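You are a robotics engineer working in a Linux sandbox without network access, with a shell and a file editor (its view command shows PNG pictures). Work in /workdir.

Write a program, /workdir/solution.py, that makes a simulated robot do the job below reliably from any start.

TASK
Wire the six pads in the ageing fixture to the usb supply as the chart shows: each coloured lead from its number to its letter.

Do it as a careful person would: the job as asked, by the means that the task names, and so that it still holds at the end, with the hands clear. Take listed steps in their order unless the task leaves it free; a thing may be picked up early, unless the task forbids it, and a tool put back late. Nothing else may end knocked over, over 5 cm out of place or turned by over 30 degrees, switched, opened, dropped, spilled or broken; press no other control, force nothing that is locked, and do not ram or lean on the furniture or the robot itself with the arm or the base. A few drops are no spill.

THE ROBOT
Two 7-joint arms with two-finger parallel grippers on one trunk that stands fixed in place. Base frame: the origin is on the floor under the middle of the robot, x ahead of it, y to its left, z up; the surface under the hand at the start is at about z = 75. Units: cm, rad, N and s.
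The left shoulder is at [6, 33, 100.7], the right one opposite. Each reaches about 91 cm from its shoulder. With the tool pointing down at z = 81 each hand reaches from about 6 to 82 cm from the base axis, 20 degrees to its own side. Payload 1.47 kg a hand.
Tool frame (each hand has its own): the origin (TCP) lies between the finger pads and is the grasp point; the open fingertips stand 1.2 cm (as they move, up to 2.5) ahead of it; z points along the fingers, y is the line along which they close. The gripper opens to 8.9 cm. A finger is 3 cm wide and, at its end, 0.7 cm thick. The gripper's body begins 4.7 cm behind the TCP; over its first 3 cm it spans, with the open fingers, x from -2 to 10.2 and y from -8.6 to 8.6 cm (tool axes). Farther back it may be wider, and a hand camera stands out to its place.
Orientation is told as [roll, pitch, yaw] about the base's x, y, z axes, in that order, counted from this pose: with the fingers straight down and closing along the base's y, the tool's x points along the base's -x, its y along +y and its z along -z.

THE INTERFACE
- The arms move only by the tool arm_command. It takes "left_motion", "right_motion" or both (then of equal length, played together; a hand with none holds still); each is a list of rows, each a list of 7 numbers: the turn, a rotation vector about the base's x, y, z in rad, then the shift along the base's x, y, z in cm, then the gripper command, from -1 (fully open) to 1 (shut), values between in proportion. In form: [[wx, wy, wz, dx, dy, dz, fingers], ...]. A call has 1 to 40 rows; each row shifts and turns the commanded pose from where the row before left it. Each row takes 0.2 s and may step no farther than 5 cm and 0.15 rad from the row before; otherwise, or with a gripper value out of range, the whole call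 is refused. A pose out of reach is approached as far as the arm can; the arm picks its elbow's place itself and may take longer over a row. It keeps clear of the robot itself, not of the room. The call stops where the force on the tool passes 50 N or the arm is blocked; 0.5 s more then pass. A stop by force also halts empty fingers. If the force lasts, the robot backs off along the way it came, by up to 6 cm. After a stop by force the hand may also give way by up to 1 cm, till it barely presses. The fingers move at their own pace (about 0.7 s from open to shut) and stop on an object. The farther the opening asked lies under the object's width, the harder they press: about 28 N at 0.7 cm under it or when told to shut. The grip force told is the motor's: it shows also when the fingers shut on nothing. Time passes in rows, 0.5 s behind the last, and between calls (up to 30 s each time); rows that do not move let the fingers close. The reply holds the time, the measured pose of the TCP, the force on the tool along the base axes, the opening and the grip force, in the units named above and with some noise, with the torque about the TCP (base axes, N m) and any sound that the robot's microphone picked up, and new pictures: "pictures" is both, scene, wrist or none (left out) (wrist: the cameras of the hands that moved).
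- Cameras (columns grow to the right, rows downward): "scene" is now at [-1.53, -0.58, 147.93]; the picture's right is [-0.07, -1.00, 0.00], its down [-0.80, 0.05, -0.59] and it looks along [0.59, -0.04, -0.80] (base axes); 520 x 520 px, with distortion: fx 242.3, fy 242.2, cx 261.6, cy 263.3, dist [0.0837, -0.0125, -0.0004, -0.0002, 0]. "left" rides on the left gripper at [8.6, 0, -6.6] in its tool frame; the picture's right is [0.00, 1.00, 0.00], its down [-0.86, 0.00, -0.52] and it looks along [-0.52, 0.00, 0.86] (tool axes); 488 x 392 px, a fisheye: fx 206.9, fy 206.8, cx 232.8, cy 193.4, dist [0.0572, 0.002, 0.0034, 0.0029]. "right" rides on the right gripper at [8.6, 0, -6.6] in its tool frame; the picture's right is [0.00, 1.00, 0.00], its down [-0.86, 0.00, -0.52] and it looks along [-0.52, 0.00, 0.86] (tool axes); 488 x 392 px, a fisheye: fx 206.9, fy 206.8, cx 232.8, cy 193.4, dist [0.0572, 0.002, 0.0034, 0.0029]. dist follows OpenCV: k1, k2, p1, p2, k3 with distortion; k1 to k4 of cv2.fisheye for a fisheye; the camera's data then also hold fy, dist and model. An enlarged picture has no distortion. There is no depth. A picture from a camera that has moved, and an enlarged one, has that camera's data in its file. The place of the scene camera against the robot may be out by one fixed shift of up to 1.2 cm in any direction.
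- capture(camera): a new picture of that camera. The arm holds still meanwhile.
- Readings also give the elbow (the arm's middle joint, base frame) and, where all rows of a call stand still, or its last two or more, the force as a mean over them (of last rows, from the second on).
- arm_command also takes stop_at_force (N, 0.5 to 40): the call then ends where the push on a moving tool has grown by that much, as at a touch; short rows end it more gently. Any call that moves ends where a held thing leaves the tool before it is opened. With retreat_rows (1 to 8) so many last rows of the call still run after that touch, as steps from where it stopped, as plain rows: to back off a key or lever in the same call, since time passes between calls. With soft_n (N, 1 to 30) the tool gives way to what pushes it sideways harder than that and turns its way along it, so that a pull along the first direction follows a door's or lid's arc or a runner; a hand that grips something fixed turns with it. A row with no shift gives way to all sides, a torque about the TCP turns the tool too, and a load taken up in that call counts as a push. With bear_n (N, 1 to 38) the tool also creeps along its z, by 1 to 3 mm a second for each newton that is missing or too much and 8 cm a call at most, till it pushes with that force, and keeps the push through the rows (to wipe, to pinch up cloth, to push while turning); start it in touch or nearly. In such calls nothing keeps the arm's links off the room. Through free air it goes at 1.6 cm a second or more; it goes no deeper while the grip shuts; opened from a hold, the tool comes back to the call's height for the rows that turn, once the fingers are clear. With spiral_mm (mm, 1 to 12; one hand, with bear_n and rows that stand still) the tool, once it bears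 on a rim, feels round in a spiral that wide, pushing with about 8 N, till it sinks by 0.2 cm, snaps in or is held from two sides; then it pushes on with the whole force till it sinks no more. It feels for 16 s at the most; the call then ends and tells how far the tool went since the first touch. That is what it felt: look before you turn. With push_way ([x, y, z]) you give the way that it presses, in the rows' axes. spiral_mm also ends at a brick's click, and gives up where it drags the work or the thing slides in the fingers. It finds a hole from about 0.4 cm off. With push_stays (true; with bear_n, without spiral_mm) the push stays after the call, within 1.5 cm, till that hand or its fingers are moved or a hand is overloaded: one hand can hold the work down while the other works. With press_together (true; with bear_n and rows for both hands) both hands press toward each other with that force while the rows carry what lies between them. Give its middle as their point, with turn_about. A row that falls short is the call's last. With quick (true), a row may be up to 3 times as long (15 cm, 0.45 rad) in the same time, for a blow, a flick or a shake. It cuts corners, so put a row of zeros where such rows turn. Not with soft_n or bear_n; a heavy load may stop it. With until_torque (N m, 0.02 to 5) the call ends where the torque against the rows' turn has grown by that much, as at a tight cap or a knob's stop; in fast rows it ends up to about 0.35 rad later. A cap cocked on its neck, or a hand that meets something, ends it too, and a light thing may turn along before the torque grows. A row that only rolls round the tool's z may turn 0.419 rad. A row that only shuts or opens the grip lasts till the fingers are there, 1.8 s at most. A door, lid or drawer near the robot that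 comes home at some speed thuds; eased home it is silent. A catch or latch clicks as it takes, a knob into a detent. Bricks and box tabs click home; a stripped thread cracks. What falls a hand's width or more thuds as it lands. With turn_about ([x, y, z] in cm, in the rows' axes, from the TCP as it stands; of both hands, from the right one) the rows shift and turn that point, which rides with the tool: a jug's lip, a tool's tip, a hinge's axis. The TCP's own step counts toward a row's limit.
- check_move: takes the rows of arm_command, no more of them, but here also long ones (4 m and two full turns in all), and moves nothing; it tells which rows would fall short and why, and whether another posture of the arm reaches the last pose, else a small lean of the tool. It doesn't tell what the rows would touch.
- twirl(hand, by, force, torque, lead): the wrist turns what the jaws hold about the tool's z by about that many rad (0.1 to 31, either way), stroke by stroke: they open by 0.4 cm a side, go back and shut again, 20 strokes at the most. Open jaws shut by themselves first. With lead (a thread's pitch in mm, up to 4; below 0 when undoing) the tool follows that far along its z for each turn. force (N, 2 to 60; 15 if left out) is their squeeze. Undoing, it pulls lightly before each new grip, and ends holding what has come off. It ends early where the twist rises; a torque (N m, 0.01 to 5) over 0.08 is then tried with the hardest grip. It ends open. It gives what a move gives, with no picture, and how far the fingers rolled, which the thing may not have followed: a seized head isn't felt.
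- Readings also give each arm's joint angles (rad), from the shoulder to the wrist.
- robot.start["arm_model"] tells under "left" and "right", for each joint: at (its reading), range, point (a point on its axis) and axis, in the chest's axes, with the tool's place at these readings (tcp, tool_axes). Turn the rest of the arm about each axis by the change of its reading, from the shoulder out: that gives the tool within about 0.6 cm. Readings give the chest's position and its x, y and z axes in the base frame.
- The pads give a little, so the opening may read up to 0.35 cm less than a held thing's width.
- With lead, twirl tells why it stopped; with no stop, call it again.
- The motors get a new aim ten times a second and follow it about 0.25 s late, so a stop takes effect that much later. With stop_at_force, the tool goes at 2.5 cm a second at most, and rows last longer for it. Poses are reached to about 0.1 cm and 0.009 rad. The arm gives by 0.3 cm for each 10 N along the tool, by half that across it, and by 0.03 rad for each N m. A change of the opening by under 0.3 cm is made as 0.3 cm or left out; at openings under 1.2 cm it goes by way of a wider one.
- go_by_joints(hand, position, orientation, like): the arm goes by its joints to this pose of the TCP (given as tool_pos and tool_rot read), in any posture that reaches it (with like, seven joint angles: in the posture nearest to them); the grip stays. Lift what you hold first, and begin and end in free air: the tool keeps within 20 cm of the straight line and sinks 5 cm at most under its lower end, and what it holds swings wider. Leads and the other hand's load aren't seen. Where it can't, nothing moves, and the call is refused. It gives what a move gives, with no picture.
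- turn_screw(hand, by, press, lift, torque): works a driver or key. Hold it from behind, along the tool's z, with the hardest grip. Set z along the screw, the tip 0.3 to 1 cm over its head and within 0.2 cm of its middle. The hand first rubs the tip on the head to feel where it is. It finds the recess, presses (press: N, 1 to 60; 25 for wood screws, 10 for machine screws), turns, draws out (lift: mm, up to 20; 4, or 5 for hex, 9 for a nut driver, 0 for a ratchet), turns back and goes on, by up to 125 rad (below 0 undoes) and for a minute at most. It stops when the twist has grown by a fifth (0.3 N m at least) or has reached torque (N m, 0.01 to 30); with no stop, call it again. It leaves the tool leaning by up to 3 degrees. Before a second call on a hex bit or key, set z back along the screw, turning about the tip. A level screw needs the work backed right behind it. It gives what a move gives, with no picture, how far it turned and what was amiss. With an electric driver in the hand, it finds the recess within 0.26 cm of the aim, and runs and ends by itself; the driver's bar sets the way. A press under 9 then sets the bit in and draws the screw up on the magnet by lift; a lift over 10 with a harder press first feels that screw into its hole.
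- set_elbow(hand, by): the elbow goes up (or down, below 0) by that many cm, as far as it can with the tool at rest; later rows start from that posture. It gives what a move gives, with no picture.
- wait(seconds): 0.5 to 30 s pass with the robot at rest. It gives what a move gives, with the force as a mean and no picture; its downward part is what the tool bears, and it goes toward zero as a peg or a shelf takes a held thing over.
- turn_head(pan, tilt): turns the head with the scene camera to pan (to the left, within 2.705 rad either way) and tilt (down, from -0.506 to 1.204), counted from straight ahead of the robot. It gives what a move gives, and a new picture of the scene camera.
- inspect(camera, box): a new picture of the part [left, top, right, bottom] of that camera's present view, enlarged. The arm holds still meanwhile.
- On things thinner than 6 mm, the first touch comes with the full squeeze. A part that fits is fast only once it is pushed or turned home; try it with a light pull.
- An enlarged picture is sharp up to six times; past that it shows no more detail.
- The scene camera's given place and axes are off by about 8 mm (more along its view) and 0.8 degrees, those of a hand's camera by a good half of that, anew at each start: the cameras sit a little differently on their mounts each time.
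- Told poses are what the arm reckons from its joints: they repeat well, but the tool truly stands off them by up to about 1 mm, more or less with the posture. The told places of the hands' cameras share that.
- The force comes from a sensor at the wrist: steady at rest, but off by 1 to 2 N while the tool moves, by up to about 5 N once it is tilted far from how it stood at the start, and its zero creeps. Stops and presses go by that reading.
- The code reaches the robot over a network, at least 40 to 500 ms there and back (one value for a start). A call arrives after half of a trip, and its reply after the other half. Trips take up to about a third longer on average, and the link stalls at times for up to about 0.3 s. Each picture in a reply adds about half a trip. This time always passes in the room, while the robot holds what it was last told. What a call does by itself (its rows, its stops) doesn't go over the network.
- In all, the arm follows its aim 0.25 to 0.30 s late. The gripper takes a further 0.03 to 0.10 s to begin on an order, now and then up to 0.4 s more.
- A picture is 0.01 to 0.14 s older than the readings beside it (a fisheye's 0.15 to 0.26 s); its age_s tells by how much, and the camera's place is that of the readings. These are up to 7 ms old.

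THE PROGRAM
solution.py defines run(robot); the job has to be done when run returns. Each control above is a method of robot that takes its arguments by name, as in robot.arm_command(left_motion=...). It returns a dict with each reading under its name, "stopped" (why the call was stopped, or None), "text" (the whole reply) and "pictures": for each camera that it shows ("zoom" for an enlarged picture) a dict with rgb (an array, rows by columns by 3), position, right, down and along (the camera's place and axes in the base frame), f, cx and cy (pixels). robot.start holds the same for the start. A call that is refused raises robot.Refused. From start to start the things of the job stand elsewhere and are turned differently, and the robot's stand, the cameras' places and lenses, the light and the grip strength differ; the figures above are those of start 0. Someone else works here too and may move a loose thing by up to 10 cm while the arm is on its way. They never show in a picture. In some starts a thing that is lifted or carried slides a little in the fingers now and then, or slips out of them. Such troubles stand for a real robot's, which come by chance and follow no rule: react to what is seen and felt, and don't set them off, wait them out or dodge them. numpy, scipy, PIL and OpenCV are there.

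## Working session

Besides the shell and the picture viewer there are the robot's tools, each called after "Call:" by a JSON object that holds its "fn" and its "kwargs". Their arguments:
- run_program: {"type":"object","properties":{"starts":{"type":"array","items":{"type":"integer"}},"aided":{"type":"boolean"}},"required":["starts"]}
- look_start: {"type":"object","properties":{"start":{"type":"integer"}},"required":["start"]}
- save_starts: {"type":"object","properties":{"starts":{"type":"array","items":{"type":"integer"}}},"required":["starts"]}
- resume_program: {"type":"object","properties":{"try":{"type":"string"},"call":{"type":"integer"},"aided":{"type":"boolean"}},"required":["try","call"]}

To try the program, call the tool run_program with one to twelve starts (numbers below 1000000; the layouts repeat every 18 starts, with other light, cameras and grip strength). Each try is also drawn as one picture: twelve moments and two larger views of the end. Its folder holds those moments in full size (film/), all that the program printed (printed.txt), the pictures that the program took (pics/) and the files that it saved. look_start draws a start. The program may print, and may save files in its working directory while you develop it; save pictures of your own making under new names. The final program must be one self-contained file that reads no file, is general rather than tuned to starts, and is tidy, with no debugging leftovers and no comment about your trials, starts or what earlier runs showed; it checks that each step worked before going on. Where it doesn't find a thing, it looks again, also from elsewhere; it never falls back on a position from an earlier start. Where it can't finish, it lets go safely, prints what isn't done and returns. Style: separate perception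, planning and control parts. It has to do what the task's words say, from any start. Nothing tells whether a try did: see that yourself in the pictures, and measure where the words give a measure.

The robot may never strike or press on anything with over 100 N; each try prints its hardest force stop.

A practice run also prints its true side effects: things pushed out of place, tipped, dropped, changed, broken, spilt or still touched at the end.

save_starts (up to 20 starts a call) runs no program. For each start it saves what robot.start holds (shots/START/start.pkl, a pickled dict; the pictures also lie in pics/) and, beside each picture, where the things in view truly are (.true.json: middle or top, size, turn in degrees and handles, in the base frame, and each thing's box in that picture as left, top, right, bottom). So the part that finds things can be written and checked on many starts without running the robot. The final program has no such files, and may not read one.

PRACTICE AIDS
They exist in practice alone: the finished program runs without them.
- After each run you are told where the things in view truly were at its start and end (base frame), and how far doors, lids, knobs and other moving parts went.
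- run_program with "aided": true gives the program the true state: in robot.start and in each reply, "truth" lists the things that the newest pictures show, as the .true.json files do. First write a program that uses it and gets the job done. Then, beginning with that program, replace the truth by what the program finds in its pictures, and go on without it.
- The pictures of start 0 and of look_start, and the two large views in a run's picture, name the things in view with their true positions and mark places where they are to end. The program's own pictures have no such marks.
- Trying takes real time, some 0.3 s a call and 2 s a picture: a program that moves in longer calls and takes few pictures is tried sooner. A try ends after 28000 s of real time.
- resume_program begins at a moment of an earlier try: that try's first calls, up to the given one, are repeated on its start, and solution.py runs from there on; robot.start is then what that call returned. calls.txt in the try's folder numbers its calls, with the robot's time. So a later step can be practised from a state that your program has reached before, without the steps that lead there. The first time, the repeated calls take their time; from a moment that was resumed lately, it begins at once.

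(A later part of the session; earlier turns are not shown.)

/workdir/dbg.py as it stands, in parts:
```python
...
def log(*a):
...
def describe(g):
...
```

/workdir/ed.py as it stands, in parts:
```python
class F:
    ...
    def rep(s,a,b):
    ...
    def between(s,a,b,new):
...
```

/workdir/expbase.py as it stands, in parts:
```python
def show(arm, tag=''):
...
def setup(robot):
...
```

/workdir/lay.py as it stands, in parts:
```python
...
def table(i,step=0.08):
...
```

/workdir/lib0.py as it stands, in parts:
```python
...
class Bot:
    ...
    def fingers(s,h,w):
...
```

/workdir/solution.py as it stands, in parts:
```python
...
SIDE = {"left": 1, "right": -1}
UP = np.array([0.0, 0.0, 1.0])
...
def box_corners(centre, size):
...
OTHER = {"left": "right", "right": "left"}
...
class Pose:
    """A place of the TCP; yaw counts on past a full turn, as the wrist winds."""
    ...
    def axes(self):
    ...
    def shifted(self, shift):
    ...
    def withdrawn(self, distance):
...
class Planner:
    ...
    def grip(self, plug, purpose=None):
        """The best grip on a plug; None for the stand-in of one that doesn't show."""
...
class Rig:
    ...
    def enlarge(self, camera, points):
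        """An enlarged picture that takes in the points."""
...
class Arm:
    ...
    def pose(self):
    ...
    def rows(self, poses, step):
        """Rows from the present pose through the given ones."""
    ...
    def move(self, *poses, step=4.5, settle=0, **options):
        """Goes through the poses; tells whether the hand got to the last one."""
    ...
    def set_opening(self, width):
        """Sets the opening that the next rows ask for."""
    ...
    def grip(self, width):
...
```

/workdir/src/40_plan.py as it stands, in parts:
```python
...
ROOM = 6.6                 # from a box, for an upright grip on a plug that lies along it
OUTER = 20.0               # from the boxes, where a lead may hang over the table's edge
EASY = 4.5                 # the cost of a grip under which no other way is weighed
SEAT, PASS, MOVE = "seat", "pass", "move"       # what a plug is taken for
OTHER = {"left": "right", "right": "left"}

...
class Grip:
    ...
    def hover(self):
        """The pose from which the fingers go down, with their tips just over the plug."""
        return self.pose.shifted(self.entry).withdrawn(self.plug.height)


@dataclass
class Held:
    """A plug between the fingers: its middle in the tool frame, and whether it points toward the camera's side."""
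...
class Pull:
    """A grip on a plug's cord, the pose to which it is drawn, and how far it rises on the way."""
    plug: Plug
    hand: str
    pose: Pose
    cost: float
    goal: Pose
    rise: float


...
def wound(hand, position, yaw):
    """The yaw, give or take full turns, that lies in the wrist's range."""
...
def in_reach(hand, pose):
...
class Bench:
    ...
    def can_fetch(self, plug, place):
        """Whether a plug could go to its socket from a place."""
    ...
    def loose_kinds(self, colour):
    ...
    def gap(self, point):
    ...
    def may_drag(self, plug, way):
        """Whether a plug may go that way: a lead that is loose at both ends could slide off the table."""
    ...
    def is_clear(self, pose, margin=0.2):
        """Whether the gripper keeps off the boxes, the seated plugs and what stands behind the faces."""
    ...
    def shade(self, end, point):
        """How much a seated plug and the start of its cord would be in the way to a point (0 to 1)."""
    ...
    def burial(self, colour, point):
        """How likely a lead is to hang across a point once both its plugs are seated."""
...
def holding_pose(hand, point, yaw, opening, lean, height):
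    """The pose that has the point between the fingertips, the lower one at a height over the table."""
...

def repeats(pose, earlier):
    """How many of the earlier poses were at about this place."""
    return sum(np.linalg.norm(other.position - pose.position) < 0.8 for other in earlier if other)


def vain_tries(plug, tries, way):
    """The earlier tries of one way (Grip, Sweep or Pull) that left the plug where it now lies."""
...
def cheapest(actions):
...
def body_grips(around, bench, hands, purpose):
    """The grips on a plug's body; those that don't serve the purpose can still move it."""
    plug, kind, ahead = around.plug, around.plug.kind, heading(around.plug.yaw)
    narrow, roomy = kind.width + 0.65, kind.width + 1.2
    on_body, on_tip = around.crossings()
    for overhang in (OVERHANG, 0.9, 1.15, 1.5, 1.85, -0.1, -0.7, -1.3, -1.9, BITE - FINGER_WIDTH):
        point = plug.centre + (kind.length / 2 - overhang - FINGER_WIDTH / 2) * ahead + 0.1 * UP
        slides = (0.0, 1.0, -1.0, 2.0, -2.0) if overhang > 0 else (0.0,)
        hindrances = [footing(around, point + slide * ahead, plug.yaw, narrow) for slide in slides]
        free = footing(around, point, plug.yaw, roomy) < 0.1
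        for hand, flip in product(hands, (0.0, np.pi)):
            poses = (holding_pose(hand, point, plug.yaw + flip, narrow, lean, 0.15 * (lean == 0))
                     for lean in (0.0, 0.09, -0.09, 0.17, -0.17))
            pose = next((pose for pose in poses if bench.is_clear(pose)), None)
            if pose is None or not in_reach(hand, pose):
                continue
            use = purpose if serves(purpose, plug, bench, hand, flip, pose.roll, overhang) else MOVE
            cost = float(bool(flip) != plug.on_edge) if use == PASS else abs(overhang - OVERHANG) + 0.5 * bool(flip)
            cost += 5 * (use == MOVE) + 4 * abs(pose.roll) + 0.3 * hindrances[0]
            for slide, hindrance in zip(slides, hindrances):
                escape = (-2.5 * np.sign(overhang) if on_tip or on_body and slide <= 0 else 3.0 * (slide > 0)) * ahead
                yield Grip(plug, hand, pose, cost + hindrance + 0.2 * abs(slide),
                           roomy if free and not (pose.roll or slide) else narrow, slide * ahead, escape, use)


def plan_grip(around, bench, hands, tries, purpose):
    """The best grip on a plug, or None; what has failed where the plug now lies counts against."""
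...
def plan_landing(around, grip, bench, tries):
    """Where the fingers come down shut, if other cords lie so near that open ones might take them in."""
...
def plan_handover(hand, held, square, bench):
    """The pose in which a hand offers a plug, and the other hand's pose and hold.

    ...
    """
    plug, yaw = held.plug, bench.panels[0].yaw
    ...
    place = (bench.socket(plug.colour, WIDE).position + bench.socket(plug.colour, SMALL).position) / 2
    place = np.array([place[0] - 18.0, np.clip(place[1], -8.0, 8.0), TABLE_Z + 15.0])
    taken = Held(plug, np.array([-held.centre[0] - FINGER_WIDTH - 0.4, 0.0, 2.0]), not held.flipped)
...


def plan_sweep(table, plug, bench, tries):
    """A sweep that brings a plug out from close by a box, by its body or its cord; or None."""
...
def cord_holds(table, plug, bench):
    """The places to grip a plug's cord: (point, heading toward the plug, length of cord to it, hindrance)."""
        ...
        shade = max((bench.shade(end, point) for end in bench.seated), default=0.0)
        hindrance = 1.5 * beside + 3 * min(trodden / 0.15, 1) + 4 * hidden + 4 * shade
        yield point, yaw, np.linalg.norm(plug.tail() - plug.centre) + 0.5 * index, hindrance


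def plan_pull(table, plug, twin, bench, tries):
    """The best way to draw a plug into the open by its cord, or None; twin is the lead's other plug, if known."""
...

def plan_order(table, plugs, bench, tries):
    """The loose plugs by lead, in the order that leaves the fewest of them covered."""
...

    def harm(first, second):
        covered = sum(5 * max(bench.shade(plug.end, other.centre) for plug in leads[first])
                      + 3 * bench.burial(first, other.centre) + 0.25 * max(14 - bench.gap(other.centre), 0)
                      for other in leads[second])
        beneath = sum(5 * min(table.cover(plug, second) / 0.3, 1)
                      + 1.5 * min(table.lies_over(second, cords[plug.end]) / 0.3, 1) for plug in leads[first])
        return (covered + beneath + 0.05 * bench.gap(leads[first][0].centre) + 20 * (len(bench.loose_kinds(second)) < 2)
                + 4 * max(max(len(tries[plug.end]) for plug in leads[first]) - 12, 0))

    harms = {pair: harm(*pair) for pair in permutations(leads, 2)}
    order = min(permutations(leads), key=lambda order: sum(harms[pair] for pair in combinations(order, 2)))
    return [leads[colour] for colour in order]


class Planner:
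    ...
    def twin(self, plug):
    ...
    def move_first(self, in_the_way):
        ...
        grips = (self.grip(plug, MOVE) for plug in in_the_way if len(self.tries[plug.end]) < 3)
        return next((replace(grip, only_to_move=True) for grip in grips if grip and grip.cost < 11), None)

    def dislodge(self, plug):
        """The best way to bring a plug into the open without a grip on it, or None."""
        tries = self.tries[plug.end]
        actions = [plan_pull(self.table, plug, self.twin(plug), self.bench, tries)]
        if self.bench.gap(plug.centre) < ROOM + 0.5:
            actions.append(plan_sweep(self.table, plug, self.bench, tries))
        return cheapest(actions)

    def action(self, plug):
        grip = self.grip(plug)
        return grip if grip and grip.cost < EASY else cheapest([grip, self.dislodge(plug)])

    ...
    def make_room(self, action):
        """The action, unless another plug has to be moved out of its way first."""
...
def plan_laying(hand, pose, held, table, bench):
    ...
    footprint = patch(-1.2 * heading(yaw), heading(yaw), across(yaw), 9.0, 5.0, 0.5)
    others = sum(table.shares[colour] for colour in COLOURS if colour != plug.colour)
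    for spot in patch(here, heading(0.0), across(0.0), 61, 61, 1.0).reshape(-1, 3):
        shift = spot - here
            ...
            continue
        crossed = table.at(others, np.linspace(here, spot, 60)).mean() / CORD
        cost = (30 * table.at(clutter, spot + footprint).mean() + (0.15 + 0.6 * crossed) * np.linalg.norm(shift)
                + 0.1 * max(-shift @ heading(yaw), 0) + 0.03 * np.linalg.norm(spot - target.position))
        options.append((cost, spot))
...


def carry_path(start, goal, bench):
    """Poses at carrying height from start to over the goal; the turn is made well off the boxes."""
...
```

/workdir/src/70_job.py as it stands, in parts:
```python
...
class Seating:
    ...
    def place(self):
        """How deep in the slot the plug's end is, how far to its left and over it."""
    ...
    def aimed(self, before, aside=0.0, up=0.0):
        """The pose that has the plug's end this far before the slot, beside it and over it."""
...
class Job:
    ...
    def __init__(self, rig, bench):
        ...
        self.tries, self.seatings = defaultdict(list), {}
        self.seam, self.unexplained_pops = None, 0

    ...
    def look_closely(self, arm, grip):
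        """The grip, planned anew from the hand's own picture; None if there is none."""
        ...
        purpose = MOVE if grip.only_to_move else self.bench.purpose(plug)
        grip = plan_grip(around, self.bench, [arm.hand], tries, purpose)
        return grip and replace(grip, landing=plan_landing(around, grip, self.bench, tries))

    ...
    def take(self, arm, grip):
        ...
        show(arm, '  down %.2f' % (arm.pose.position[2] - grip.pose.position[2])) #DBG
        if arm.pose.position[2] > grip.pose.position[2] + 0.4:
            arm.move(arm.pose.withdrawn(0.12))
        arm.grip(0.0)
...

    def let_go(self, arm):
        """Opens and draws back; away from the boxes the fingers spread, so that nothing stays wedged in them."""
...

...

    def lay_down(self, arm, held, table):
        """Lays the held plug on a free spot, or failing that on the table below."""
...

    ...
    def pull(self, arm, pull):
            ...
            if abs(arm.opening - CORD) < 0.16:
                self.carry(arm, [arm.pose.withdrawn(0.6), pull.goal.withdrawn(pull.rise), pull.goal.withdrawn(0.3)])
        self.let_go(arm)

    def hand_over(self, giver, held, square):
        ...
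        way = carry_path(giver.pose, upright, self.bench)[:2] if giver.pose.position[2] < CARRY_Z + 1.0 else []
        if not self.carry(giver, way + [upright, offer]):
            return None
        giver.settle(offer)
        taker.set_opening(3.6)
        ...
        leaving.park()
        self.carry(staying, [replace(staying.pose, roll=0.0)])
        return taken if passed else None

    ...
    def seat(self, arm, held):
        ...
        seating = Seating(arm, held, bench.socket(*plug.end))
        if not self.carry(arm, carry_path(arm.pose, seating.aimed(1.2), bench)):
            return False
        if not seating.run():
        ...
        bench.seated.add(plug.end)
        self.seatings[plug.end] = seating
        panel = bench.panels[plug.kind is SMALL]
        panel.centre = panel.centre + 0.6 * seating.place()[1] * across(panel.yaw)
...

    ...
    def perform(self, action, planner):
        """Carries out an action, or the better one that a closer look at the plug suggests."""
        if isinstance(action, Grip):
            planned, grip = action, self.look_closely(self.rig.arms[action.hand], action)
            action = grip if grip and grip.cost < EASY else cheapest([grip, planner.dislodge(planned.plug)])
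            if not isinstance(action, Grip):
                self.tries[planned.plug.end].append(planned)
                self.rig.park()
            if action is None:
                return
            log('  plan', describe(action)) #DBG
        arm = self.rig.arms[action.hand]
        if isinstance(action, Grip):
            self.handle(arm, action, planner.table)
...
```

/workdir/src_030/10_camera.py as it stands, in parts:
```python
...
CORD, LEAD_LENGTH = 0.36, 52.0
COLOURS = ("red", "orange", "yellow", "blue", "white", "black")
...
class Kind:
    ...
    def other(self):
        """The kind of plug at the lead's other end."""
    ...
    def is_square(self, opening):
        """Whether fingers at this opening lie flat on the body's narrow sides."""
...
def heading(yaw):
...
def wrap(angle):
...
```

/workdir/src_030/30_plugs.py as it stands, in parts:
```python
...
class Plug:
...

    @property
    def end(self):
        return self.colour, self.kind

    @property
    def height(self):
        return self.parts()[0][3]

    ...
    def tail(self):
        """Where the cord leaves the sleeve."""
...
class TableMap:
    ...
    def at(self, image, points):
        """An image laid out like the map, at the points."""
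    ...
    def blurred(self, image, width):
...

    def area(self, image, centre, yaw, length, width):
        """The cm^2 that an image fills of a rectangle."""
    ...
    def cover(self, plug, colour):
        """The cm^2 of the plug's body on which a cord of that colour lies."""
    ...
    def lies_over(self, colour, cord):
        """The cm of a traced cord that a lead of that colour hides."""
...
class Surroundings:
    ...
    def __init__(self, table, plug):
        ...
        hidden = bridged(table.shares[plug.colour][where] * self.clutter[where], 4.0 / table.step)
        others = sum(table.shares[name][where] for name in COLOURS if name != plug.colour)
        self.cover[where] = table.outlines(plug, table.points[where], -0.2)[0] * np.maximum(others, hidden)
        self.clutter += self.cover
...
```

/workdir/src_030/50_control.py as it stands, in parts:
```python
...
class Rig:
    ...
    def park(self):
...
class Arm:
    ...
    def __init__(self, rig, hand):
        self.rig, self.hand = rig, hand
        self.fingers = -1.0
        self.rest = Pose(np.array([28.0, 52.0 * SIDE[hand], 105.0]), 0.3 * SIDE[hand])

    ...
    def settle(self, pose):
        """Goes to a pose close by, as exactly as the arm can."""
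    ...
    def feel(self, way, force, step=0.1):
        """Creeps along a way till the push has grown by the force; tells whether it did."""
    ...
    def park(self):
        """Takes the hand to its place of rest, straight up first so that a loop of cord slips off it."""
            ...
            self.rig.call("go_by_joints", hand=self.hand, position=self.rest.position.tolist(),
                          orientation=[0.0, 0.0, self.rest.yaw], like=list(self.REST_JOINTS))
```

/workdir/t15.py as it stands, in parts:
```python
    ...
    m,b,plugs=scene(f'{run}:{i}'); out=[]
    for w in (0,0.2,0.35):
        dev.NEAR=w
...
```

View /workdir/view/a.png

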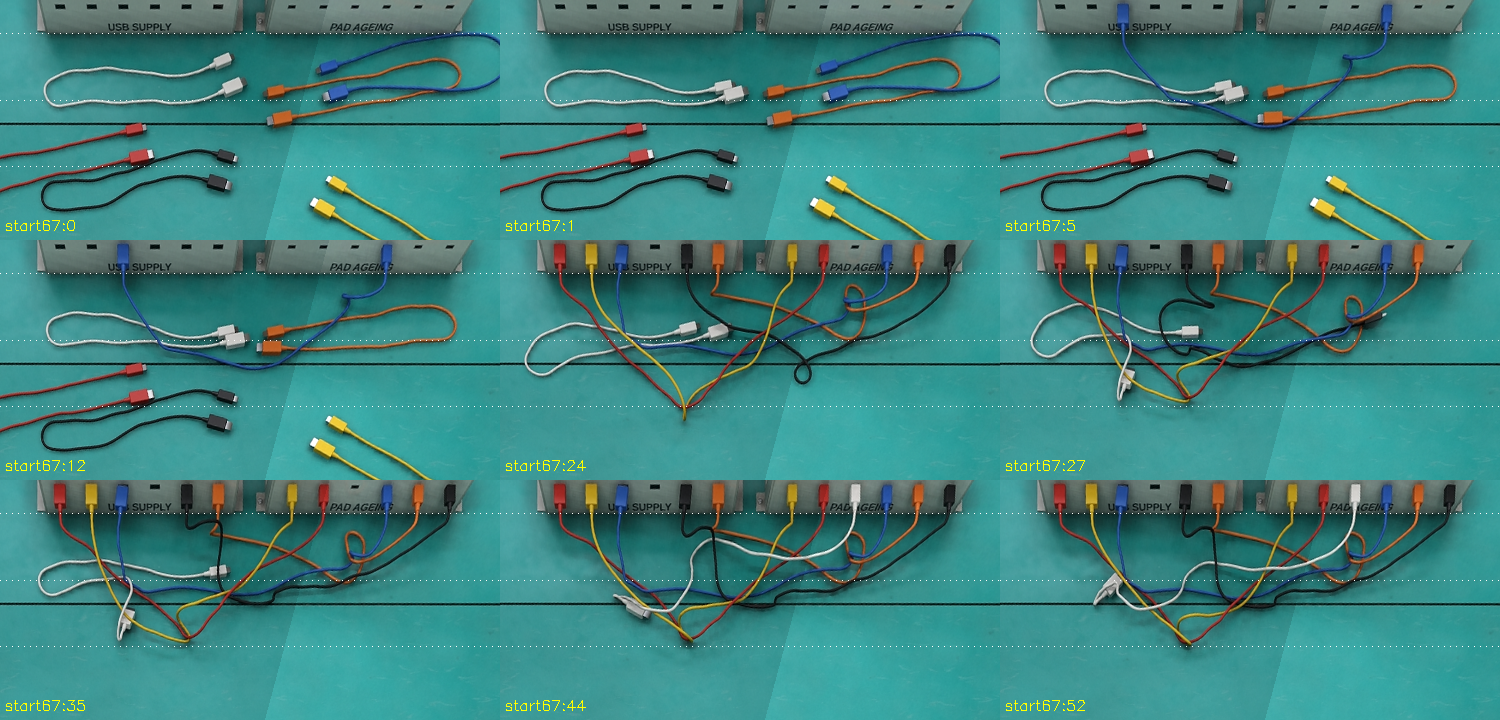

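```bash
cd /workdir
grep -A9 "^269 seated" runs/030_start55/log.txt | cut -c1-150; awk '$2>268 && $2<302' runs/030_start55/calls.txt | tr '\n' ';'; cat expbase.py; head -c 1500 exp33.py
```

```text
269 seated 2 seen 10 small white (55.9 -6.2) -101deg s1.42 | l PULL at(56,7) by(-7,5) cost7.6
  down 0.08 286s [56.35, 6.55, 77.63, -0.0, 0.0, 1.55] F [-0.2, 0.0, 0.3] w 1.71 0.0 stopped in row 7 (left hand): the force on the too
  grip 286s [56.35, 6.56, 77.63, -0.0, 0.0, 1.55] F [-0.3, -0.1, -0.3] w 0.25 27.8 
  carried 288s [56.36, 6.58, 78.19, -0.0, 0.0, 1.55] F [-0.2, -0.1, -0.4] w 0.25 28.5 
  *retry
  carried 293s [50.29, 10.88, 78.8, -0.0, -0.0, 1.91] F [2.9, -0.4, -0.3] w 0.25 27.7 stopped in row 5 (left hand): the force on the too
  !! 301.4 arm_command ['pop'] None
  OUT red wide
301 seated 1 seen 11 wide red (42.9 20.0) 82deg s1.13 | l direct off-0.7 in0 yaw82 lean0.00 esc0.0 cost0.6 entry
  close ['wide red (42.6 20.3) 70deg s1.24']
134 268.7 s arm_command;135 268.8 s inspect;136 268.9 s inspect;137 279.4 s arm_command;138 280.5 s arm_command;139 281.5 s arm_command;140 282.5 s arm_command;141 283.5 s arm_command;142 285.5 s arm_command;143 286.5 s arm_command;144 287.5 s arm_command;145 291.4 s arm_command;146 293.0 s arm_command;147 293.9 s arm_command;148 294.7 s arm_command;149 295.9 s arm_command;150 297.3 s arm_command;151 301.4 s arm_command;152 301.5 s inspect;153 301.6 s inspect;def show(arm, tag=''):
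    r=arm.rig.readings
    print(tag, '%.1f'%r['time'], arm.hand[0], arm.pose.vector().round(3).tolist(), 'F', arm.reading('wrist_force').tolist(), 'w', arm.reading('gripper_width'), arm.reading('grip_force'), (r['stopped'] or '')[:60], [l for l in r['text'].split('\n') if l.startswith(('heard','felt','spiral'))])
def setup(robot):
    rig=Rig.__new__(Rig); rig.sounds=[]; rig.robot=robot; rig.readings=dict(robot.wait(seconds=0.5))
    rig.errors={'scene': np.array([-0.0026, 0.0063, 0.0092, 0.6008, 0.1702, -0.7621]), 'left': np.array([0.0059, -0.0036, -0.0064, -0.0625, -0.0236, -0.6263]), 'right': np.array([0.0026, -0.0143, 0.0026, 0.5366, 0.2065, 1.2833])}
    rig.lenses={c:robot.capture(camera=c)['pictures'][c] for c in rig.errors}
    rig.arms={h:Arm(rig,h) for h in SIDE}
    for a in rig.arms.values():
        a.set_opening(0 if a.reading('grip_force')>5 else a.reading('gripper_width'))
    return rig
def pick(arm, x, y, yaw, width, back=0.65, clear=0.2):
    p=np.array([x,y,75+FINGERTIP+clear])-back*heading(yaw)
    arm.set_opening(width+0.7)
    arm.move(Pose(p+8*UP,yaw)); arm.move(Pose(p+2*UP,yaw))
    arm.move(Pose(p,yaw),step=0.5,stop_at_force=4); show(arm,'down')
    arm.grip(0); show(arm,'grip')
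    return p
def overview(rig):
    rig.enlarge('scene', box_corners(np.array([50,-5,76.]),(36,84,2)))
def log(*a): print(*a)
def run(robot):
    rig=setup(robot); arm=rig.arms['left']
    def snap(tag):
        show(arm,tag)
        p=arm.pose
        rig.enlarge('left', p.position+box_corners(np.array([0,0,2.5]),(4,max(arm.opening+3,6),3))@p.axes().T)
    for k in range(5):
        arm.move(arm.pose.withdrawn(4)); snap('up')
```

```bash
cd /workdir && cat > exp34.py <<'EOF'
def run(robot):
    rig=setup(robot); arm=rig.arms['left']; eye=rig.arms['right']
    for hand in SIDE:
      for x in (56,):
        for y in (-8,8):
          out=[]
          for flipped in (0,1):
            for V in (2,4):
              side=SIDE[hand if flipped else OTHER[hand]]
              P=Pose(np.array([x,y,90.]),side*np.pi*flipped,0,side*np.pi/V); P=P.shifted(-P.axes()@np.array([-1.5,0,2.0]))
              a=rig.arms[hand]; rows=a.rows([replace(P,roll=0.).shifted(5*UP),P],10.0)
              if len(rows)>40: out.append('long'); continue
              r=robot.check_move(**{hand+'_motion':rows}); out.append('ok' if 'every row is in reach' in r['text'] else r['text'][:90])
          print(hand,x,y,out)
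    eye.set_opening(8); eye.move(Pose(np.array([42.,-10,100]),-4.9),Pose(np.array([44.,-7,85]),-4.9,-0.7))
    def snap(tag):
        show(arm,tag)
        rig.enlarge('right', box_corners(arm.pose.position*[1,1,0]+[2,0,83],(18,6,16)))
    snap('held'); arm.grip(1.3); arm.move(arm.pose.withdrawn(0.9)); arm.grip(4.6); snap('open')
    for k in range(4):
        arm.move(arm.pose.withdrawn(3),step=0.5,stop_at_force=2.5); snap('up')
EOF
cat src/*.py expbase.py exp34.py > solution.py
```

```text
(no output)
```

Call:
{"fn": "resume_program", "kwargs": {"try": "runs/030_start55", "call": 146}}

```text
start 55: the program ran to its end; ended at 313 s after 34 calls; force stops 0; side effects: bi red lead is still touched; bi black lead is still touched; picture: runs/031_start55/film.png
truly, at the start (base frame, cm): red test lead middle [54.8, 1.8, 75.3]; wide red plug middle [52.6, -13.7, 75.4], turned -179.0 degrees; small red plug middle [56.9, -13.3, 75.4], turned 179.0 degrees; yellow test lead middle [39.3, -34.4, 75.2]; wide yellow plug middle [36.4, -19.2, 75.4], turned 3.0 degrees; small yellow plug middle [40.6, -18.9, 75.4], turned 3.0 degrees; blue test lead middle [55.3, -35.9, 75.3]; wide blue plug middle [55.9, -20.3, 75.4], turned -11.0 degrees; small blue plug middle [60.2, -21.3, 75.4], turned -11.0 degrees; white test lead middle [58.4, 9.2, 75.3]; wide white plug middle [54.7, -5.8, 75.4], turned 171.0 degrees; small white plug middle [58.9, -6.3, 75.4], turned 175.0 degrees; black test lead middle [54.1, 6.3, 75.4]; wide black plug middle [42.7, -5.4, 75.4], turned 144.0 degrees; small black plug middle [47.4, -6.8, 75.5], turned 140.0 degrees; orange test lead middle [53.3, -43.2, 75.3]
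truly, at the end (base frame, cm): red test lead middle [53.0, -2.6, 80.0]; wide red plug middle [62.0, 12.0, 79.5], turned -97.0 degrees; yellow test lead middle [39.3, -34.4, 75.2]; wide yellow plug middle [36.4, -19.2, 75.4], turned 3.0 degrees; small yellow plug middle [40.6, -18.9, 75.4], turned 3.0 degrees; wide blue plug middle [50.8, -19.2, 75.6], turned -7.0 degrees; white test lead middle [55.0, 10.4, 76.7]; wide white plug middle [48.5, -1.4, 76.5], turned -177.0 degrees; small white plug middle [55.9, -6.3, 75.4], turned 168.0 degrees; black test lead middle [49.7, 9.5, 78.5]; wide black plug middle [44.3, -3.9, 75.9], turned 165.0 degrees; small black plug middle [45.7, 15.1, 76.7], turned -13.0 degrees
left 56 -8 ['ok', 'ok', 'ok', 'ok']
left 56 8 ['ok', 'ok', 'ok', 'ok']
right 56 -8 ['ok', 'ok', 'ok', 'ok']
right 56 8 ['right hand would fall short: row 7, 8, 9, 10, 11, 12 (row 7: the arm would meet the other ', 'right hand would fall short: row 7, 8, 9, 10, 11, 12, 13 (row 7: the arm would meet the ot', 'right hand would fall short: row 20 (row 20: the arm would meet the other arm; short by 0.', 'right hand would fall short: row 20 (row 20: the arm would meet the other arm; short by 1.']
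held 303.7 l [50.29, 10.78, 78.75, -0.003, 0.0, 1.92] F [3.0, -0.3, 0.0] w 0.25 28.4  []
open 306.8 l [50.29, 10.75, 79.66, -0.005, 0.002, 1.916] F [2.8, -1.2, -0.5] w 4.56 0.1  []
up 308.8 l [50.32, 10.77, 81.74, -0.005, 0.002, 1.916] F [3.5, -1.2, -1.1] w 4.56 0.0 stopped in row 6 (left hand): the force on the tool changed  []
up 310.1 l [50.34, 10.73, 82.24, -0.007, 0.005, 1.911] F [4.0, -1.1, -1.5] w 4.56 0.2 stopped in row 3 (left hand): the force on the tool changed  []
up 311.2 l [50.36, 10.77, 82.47, 0.0, 0.004, 1.916] F [4.6, -1.6, -1.8] w 4.59 0.0 stopped in row 2 (left hand): the force on the tool changed  []
up 312.5 l [50.38, 10.79, 82.74, -0.002, 0.005, 1.914] F [4.4, -1.4, -2.0] w 4.59 0.0 stopped in row 3 (left hand): the force on the tool changed  []
```

```bash
cd /workdir && python3 mont.py view/a.png 3 0.9 $(ls runs/031_start55/pics/*zoom.png | tail -6 | sed -n '1p;2p;6p')
```

```text
(no output)
```

View /workdir/view/a.png

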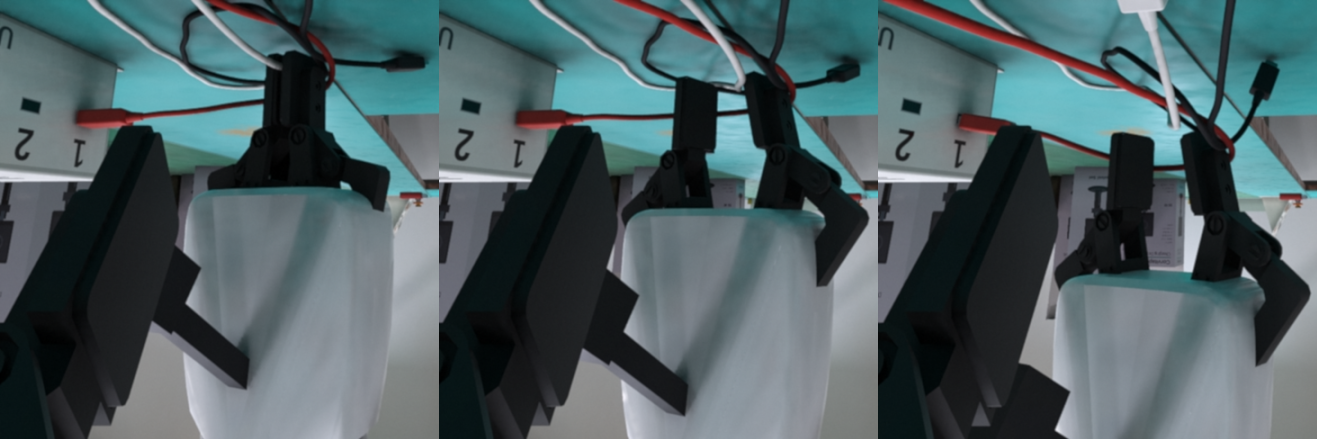

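```bash
cd /workdir
python3 - <<'EOF'
import glob,re,numpy as np
A=[];B=[];Z=[]
for f in glob.glob('/workdir/runs/0[23][0489]_start*/log.txt'):
    seq=[]
    for l in open(f):
        if l.startswith('  carried') and 'stopped' not in l:
            v,F=[eval(x) for x in re.findall(r'\[.*?\]',l)[:2]]
            if v[2]>83.5 and abs(v[3])<0.05: seq.append((v[5],np.array(F)))
        elif not l.startswith('  carried'):
            if len(seq)>=3 and abs(np.sin((seq[0][0]-seq[-1][0])/2))>0.6:
                d=seq[-1][0]-seq[0][0]; c,s=np.cos(d),np.sin(d); F0,F1=seq[0][1][:2],seq[-1][1][:2]
                A.append(np.linalg.norm(F1-F0)); B.append(np.linalg.norm(F1-np.array([[c,-s],[s,c]])@F0)); Z.append(np.linalg.norm(F0))
            seq=[]
for n,x in (('base',A),('tool',B),('zero',Z)): print(n,len(x),np.percentile(x,[50,90,97,99,100]).round(2))
EOF
```

```text
base 355 [0.28 0.54 0.7  0.81 1.91]
tool 355 [0.64 1.49 2.08 2.44 3.37]
zero 355 [0.41 0.92 1.28 1.54 1.77]
```

```bash
cd /workdir && python3 - <<'EOF'
from ed import F
c=F('src/50_control.py')
c.rep('''        self.fingers = -1.0
''','''        self.fingers, self.unloaded = -1.0, np.zeros(3)
''')
c.rep('''    @property
    def opening(self):''','''    @property
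    def load(self):
        """The force on the upright tool, less what the sensor told when the hand last rested."""
        return self.force - self.unloaded

    @property
    def opening(self):''')
c.rep('''like=list(self.REST_JOINTS))
''','''like=list(self.REST_JOINTS))
        self.unloaded = self.force
''')
p=F('src/40_plan.py')
p.rep('''EASY = 4.5                 # the cost of a grip under which no other way is weighed
''','''EASY = 4.5                 # the cost of a grip under which no other way is weighed
DETOUR = 5.0               # the cost of laying a plug down and taking it anew
''')
p.rep('cost += 5 * (use == MOVE)','cost += DETOUR * (use == MOVE)')
p.rep('''        return self.pose.shifted(self.entry).withdrawn(self.plug.height)
''','''        return self.pose.shifted(self.entry).withdrawn(self.plug.height)

    def is_easy(self):
        return self.cost < EASY + DETOUR * self.only_to_move
''')
p.rep('''"""A grip on a plug's cord, the pose to which it is drawn, and how far it rises on the way."""''','''"""A grip on a plug's cord, a pose on the way, and the one where it is let go."""''')
p.rep('''    goal: Pose
    rise: float
''','''    via: Pose
    goal: Pose
''')
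p.rep('''np.array([place[0] - 18.0, np.clip''','''np.array([min(place[0] - 12.0, 56.0), np.clip''')
p.rep('3 * min(trodden / 0.15, 1)','6 * min(trodden / 0.15, 1)')
p.rep('''def repeats(pose, earlier):
    """How many of the earlier poses were at about this place."""
    return sum(np.linalg.norm(other.position - pose.position) < 0.8 for other in earlier if other)''','''def repeats(pose, earlier, radius=0.8):
    """How many of the earlier poses were at about this place."""
    return sum(np.linalg.norm(other.position - pose.position) < radius for other in earlier if other)''')
p.between('''def plan_pull(''','''def plan_order(''','''def best_pull(pulls, bench, tries):
    """The cheapest of the pulls that the hand can make, or None; what has failed nearby counts against."""
    failed = [earlier.pose for earlier in vain_tries(pulls[0].plug, tries, Pull)] if pulls else []
    for pull in pulls:
        pull.cost += 0.1 * abs(pull.pose.yaw) + len(failed) + 2 * repeats(pull.pose, failed, 3.0)
    return next((pull for pull in sorted(pulls, key=lambda pull: pull.cost)
                 if all(in_reach(pull.hand, pose) and bench.is_clear(pose, 0.5)
                        and abs(wound(pull.hand, pose.position, pose.yaw) - pose.yaw) < 1
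                        for pose in (pull.pose, pull.via, pull.goal))), None)


def drawing_pulls(table, plug, twin, bench):
    """The ways to draw a plug into the open by its cord; twin is the lead's other plug, if known."""
    crowd, margin = table.blurred(table.other_leads(plug.colour), 1.5), table.margin()
    fixed = table.other_leads(plug.colour, *(colour for colour in COLOURS if len(bench.loose_kinds(colour)) == 2))
    for point, yaw, run, hindrance in cord_holds(table, plug, bench):
        for turn, length in product(np.linspace(-1.5, 1.5, 7), (6.0, 9.0, 12.0, 16.0, 20.0)):
            goal = point - length * heading(yaw + turn)
            line = (plug.centre - goal) * [1, 1, 0]
            spot = goal + run * line / np.linalg.norm(line)
            overdrawn = np.linalg.norm(goal - twin.centre) - (LEAD_LENGTH - run - 5.0) if twin else 0.0
            margins = table.at(margin, [goal, spot])
            if (np.linalg.norm(line) < run + 3.0 or margins[0] < 3.0 or bench.gap(goal) < ROOM + 2.0
                    or not bench.may_drag(plug, goal - point) or overdrawn > 0 and twin.end in bench.seated):
                continue
            ploughed = table.crossings(fixed, point, goal - 2.0 * heading(yaw + turn))
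            cost = (3.5 + hindrance + 0.1 * run + 0.08 * length + 0.5 * abs(turn) + 0.4 * max(overdrawn, 0)
                    + 40 * table.at(crowd, [spot])[0] + max(ROOM + 3.0 - bench.gap(spot), 0) + max(5.0 - margins[1], 0)
                    + 0.4 * max(length / 2 + 3.0 - run, 0) + 3 * (not bench.can_fetch(plug, spot)) + 3 * min(ploughed, 2)
                    + (max(4.0 - np.linalg.norm(spot - twin.centre), 0) if twin else 0.0))
            for hand, flip in product(SIDE, (0.0, np.pi)):
                pose = holding_pose(hand, point, yaw + flip, 0.0, 0.0, 0.0)
                there = Pose(pose.position + goal - point, pose.yaw + wrap(np.arctan2(line[1], line[0]) - yaw))
                yield Pull(plug, hand, pose, cost, there.withdrawn(1.3), there.withdrawn(0.3))


def hoisting_pulls(table, plug, twin, bench):
    """The ways to fetch a plug from over the table's edge: high up by its cord, and down to one side."""
    crowd = table.blurred(table.other_leads(plug.colour), 2.5)
    for point, yaw, run, hindrance in cord_holds(table, plug, bench):
        inward = (twin.tail() - point) * [1, 1, 0]
        for hand, flip, side in product(SIDE, (0.0, np.pi), (-1, 1)):
            pose = holding_pose(hand, point, yaw + flip, 0.0, 0.0, 0.0)
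            top = pose.shifted(0.55 * inward + min(0.95 * np.linalg.norm(inward), 28.0) * UP)
            goal = pose.shifted(0.55 * inward + 0.7 * side * np.cross(UP, inward) + 3.0 * UP)
            yield Pull(plug, hand, pose, hindrance + run + 20 * table.at(crowd, [goal.position])[0], top, goal)


''')
p.between('''        covered = sum(5''','''    harms = {''','''        covered = sum(5 * max(bench.shade(plug.end, other.centre) for plug in leads[first])
                      + 3 * bench.burial(first, other.centre) for other in leads[second])
        shut_in = 1.2 * max(16 - min(bench.gap(other.centre) for other in leads[second]), 0)
        beneath = sum(5 * min(table.cover(plug, second) / 0.3, 1)
                      + 1.5 * min(table.lies_over(second, cords[plug.end]) / 0.3, 1) for plug in leads[first])
        return (covered + shut_in + beneath + 0.05 * bench.gap(leads[first][0].centre)
                + 30 * (len(bench.loose_kinds(second)) < 2)
                + 4 * max(max(len(tries[plug.end]) for plug in leads[first]) - 12, 0))

''')
p.rep('grip and grip.cost < 11), None)','grip and grip.cost < DETOUR + 6), None)')
p.rep('''        tries = self.tries[plug.end]
        actions = [plan_pull(self.table, plug, self.twin(plug), self.bench, tries)]
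        if self.bench.gap(plug.centre) < ROOM + 0.5:
            actions.append(plan_sweep(self.table, plug, self.bench, tries))
''','''        table, bench, tries = self.table, self.bench, self.tries[plug.end]
        hangs = not plug.score and table.at(table.margin(), [plug.centre])[0] < 0.5 and bench.gap(plug.centre) > OUTER
        pulls = (hoisting_pulls if hangs else drawing_pulls)(table, plug, self.twin(plug), bench)
        actions = [best_pull(list(pulls), bench, tries)]
        if bench.gap(plug.centre) < ROOM + 0.5:
            actions.append(plan_sweep(table, plug, bench, tries))
''')
p.rep('return grip if grip and grip.cost < EASY else','return grip if grip and grip.is_easy() else')
p.rep('''    others = sum(table.shares[colour] for colour in COLOURS if colour != plug.colour)
    for spot''','''    others = table.other_leads(plug.colour)
    for spot''')
p.rep('''        crossed = table.at(others, np.linspace(here, spot, 60)).mean() / CORD
        cost = (30 * table.at(clutter, spot + footprint).mean() + (0.15 + 0.6 * crossed) * np.linalg.norm(shift)
                + 0.1 * max(''','''        cost = (30 * table.at(clutter, spot + footprint).mean() + 0.15 * np.linalg.norm(shift)
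                + 0.6 * table.crossings(others, here, spot)
                + 0.1 * max(''')
t=F('src/30_plugs.py')
t.rep('''    def area(self, image''','''    def other_leads(self, *colours):
        """A map of the leads that have none of these colours."""
        return sum((self.shares[name] for name in COLOURS if name not in colours), np.zeros_like(self.seam))

    def crossings(self, image, start, end):
        """About how many of the cords in an image lie across a straight way."""
        return self.at(image, np.linspace(start, end, 100)).mean() * np.linalg.norm(end - start) / CORD

    def area(self, image''')
t.rep('''        others = sum(table.shares[name][where] for name in COLOURS if name != plug.colour)
''','''        others = table.other_leads(plug.colour)[where]
''')
j=F('src/70_job.py')
j.rep('self.seam, self.unexplained_pops = None, 0','self.seam, self.unexplained_pops, self.snags = None, 0, 0')
j.rep('''        return grip and replace(grip, landing=plan_landing(around, grip, self.bench, tries))''','''        return best and replace(best, landing=plan_landing(around, best, self.bench, tries),
                                only_to_move=grip.only_to_move)''')
j.rep('''        grip = plan_grip(around, self.bench, [arm.hand]''','''        best = plan_grip(around, self.bench, [arm.hand]''')
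j.rep('''        if arm.pose.position[2] > grip.pose.position[2] + 0.4:
''','''        if arm.pose.position[2] > grip.pose.position[2] + 0.55 and self.has_room(arm):
            arm.move(arm.pose.withdrawn(0.3))
            arm.grip(grip.opening + 1.6)
            arm.feel(pose.position - arm.pose.position, 2.5, step=0.2)
            show(arm, '  *wider %.2f' % (arm.pose.position[2] - grip.pose.position[2])) #DBG
        if arm.pose.position[2] > grip.pose.position[2] + 0.4:
''')
j.between('''    def let_go(''','''    def lay_down(''','''    def has_room(self, arm):
        """Whether the hand is far enough from the boxes to spread its fingers."""
        return self.bench.gap(arm.pose.position) > ROOM + 1.5

    def slacken(self, arm):
        """Gives way to a taut cord; one that is drawn round the fingers would cling to them."""
        last = np.inf
        for _ in range(6):
            tension = np.linalg.norm(arm.load[:2])
            pose = arm.pose.shifted(1.5 * arm.load * [1, 1, 0] / max(tension, 1.0))
            if not (1.2 < tension < last - 0.1 and self.bench.is_clear(pose)):
                break
            arm.move(pose, step=0.75, settle=2)
            log('  *slack%.1f>%.1f' % (tension, np.linalg.norm(arm.load[:2]))) #DBG
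            last = tension

    def let_go(self, arm):
        """Opens and draws back; away from the boxes the fingers spread, so that nothing stays wedged in them."""
        if arm.fingers > 0:
            arm.grip(max(arm.opening + 0.7, 1.3))
        if self.has_room(arm):
            arm.move(arm.pose.withdrawn(0.9))
            self.slacken(arm)
            arm.grip(4.6)
        for _ in range(2):
            arm.move(arm.pose.withdrawn(3.0), step=1.0, settle=1)
            self.slacken(arm)

    def carry(self, arm, poses):
        """Carries the held lead through the poses, giving way to a snag; tells whether it got there."""
        least = min(arm.opening - 0.2, 0.5)
        for pose in poses:
            arrived = arm.move(pose, step=0.5, stop_at_force=3.5)
            if not arrived: log('  *stop%.1f' % np.linalg.norm(arm.load)) #DBG
            if not arrived and arm.opening > least and np.linalg.norm(arm.load) < 1.5 + 0.5 * self.snags:
                arrived = arm.move(pose, step=0.25, stop_at_force=3.5)
            show(arm, '  carried') #DBG
            if not arrived:
                self.snags += 1
                self.slacken(arm)
            if not arrived or arm.opening < least:
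                return False
        return True

''')
j.rep('pull.goal.withdrawn(pull.rise), pull.goal.withdrawn(0.3)]','pull.via, pull.goal]')
j.rep('''        if not self.carry(giver, way + [upright, offer]):
            return None
        giver.settle(offer)''','''        if not self.carry(giver, way + [upright]):
            return None
        giver.settle(offer)''')
j.rep('''        self.carry(staying, [replace(staying.pose, roll=0.0)])''','''        staying.move(replace(staying.pose, roll=0.0), step=1.0)''')
j.rep('''        if not self.carry(arm, carry_path(arm.pose, seating.aimed(1.2), bench)):
''','''        if not (self.carry(arm, carry_path(arm.pose, seating.aimed(1.2), bench)) and plug.kind.is_square(arm.opening)):
''')
j.rep('''        self.seatings[plug.end] = seating
''','''        self.seatings[plug.end], self.snags = seating, 0
''')
j.between('''        if isinstance(action, Grip):
            planned, grip''','''        arm = self.rig.arms[action.hand]
''','''        if isinstance(action, Grip):
            planned, action = action, self.look_closely(self.rig.arms[action.hand], action)
            if not (action and action.is_easy()):
                better = planner.make_room(cheapest([action, planner.dislodge(planned.plug)]))
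                if better is not action or action is None:
                    self.tries[planned.plug.end].append(planned)
                    self.rig.park()
                    if better: log('  plan', describe(better)) #DBG
                    return better and self.perform(better, planner)
            log('  plan', describe(action)) #DBG
''')
EOF
sed -i 's/for w in (0,0.2,0.35)/for w in (0,)/' t15.py; ./build.sh dbg.py; python3 t15.py 028_start36 028_start37 028_start38 024_start21 028_start40 024_start23 028_start42 024_start25 028_start44 024_start27 028_start46 024_start29 024_start30 028_start49 028_start50 028_start51 028_start52 028_start53 | cut -d' ' -f1,4-; python3 t13.py 030_start57:31 030_start57:42 030_start55:5 030_start67:6 030_start67:14 028_start52:19
```

```text
0 WRBOKY Rw11 Rs7 Bs8 Ww9 Ws5
1 BRWOKY Rw11 Rs8 Os13 Bw12 Bs7 Ww10 Ws8
2 WBORYK Os10 Bw11 Bs6 Ww13 Ws8
3 WBROYK Bw8 Bs4 Ww12 Ws6
4 WOBRKY Ow12 Os8 Bs8 Ww10 Ws7
5 BWROKY Bw9 Bs5 Ww12 Ws10
6 WBORKY Bw9 Bs8 Ws8
7 BRWOKY Rs10 Bw9 Bs5 Ws8
8 BWROKY Rw12 Rs8 Os12 Bw9 Bs5 Ww9 Ws5
9 BWROKY Rs12 Bw9 Bs5 Ww12 Ws7
10 WBRKYO Bw13 Bs8 Ww13 Ws8
11 WBROKY Bw10 Bs6 Ww9 Ws5
12 WBROYK Rs10 Bw11 Bs8 Ww10 Ws8
13 BWORKY Ow13 Os9 Bw9 Bs5 Ww8 Ws4
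14 BWORYK Bw9 Bs5 Ww10 Ws8
15 WBROKY Rs11 Bw13 Bs9 Ww9 Ws5
16 BWRKYO Rw13 Rs8 Bw10 Bs6 Ww9 Ws4
17 BWRYOK Rs13 Bw9 Bs5 Ws8
start57:31 0.2s small black (24.2 -3.8) -165deg s0.00 | l PULL at(28,-3) by(10,23) cost3.6
start57:42 0.2s small black (24.1 -4.2) -174deg s0.00 | l PULL at(28,-4) by(10,23) cost3.6
start55:5 1.0s small white (55.9 -6.2) -100deg s1.42 | l PULL at(57,-3) by(-4,4) cost8.1
start67:6 0.3s wide white (59.3 -13.3) -104deg s1.70 | r direct off-0.7 in2 yaw-104 lean0.00 esc3.0 cost3.6 entry
start67:14 0.3s wide white (58.8 -13.4) -106deg s1.69 | r direct off-0.7 in2 yaw-106 lean0.00 esc3.0 cost3.8 entry
start52:19 0.7s wide white (59.8 11.2) 90deg s1.48 | l direct off-1.2 in-2 yaw90 lean0.00 esc2.5 cost8.7 entry
```

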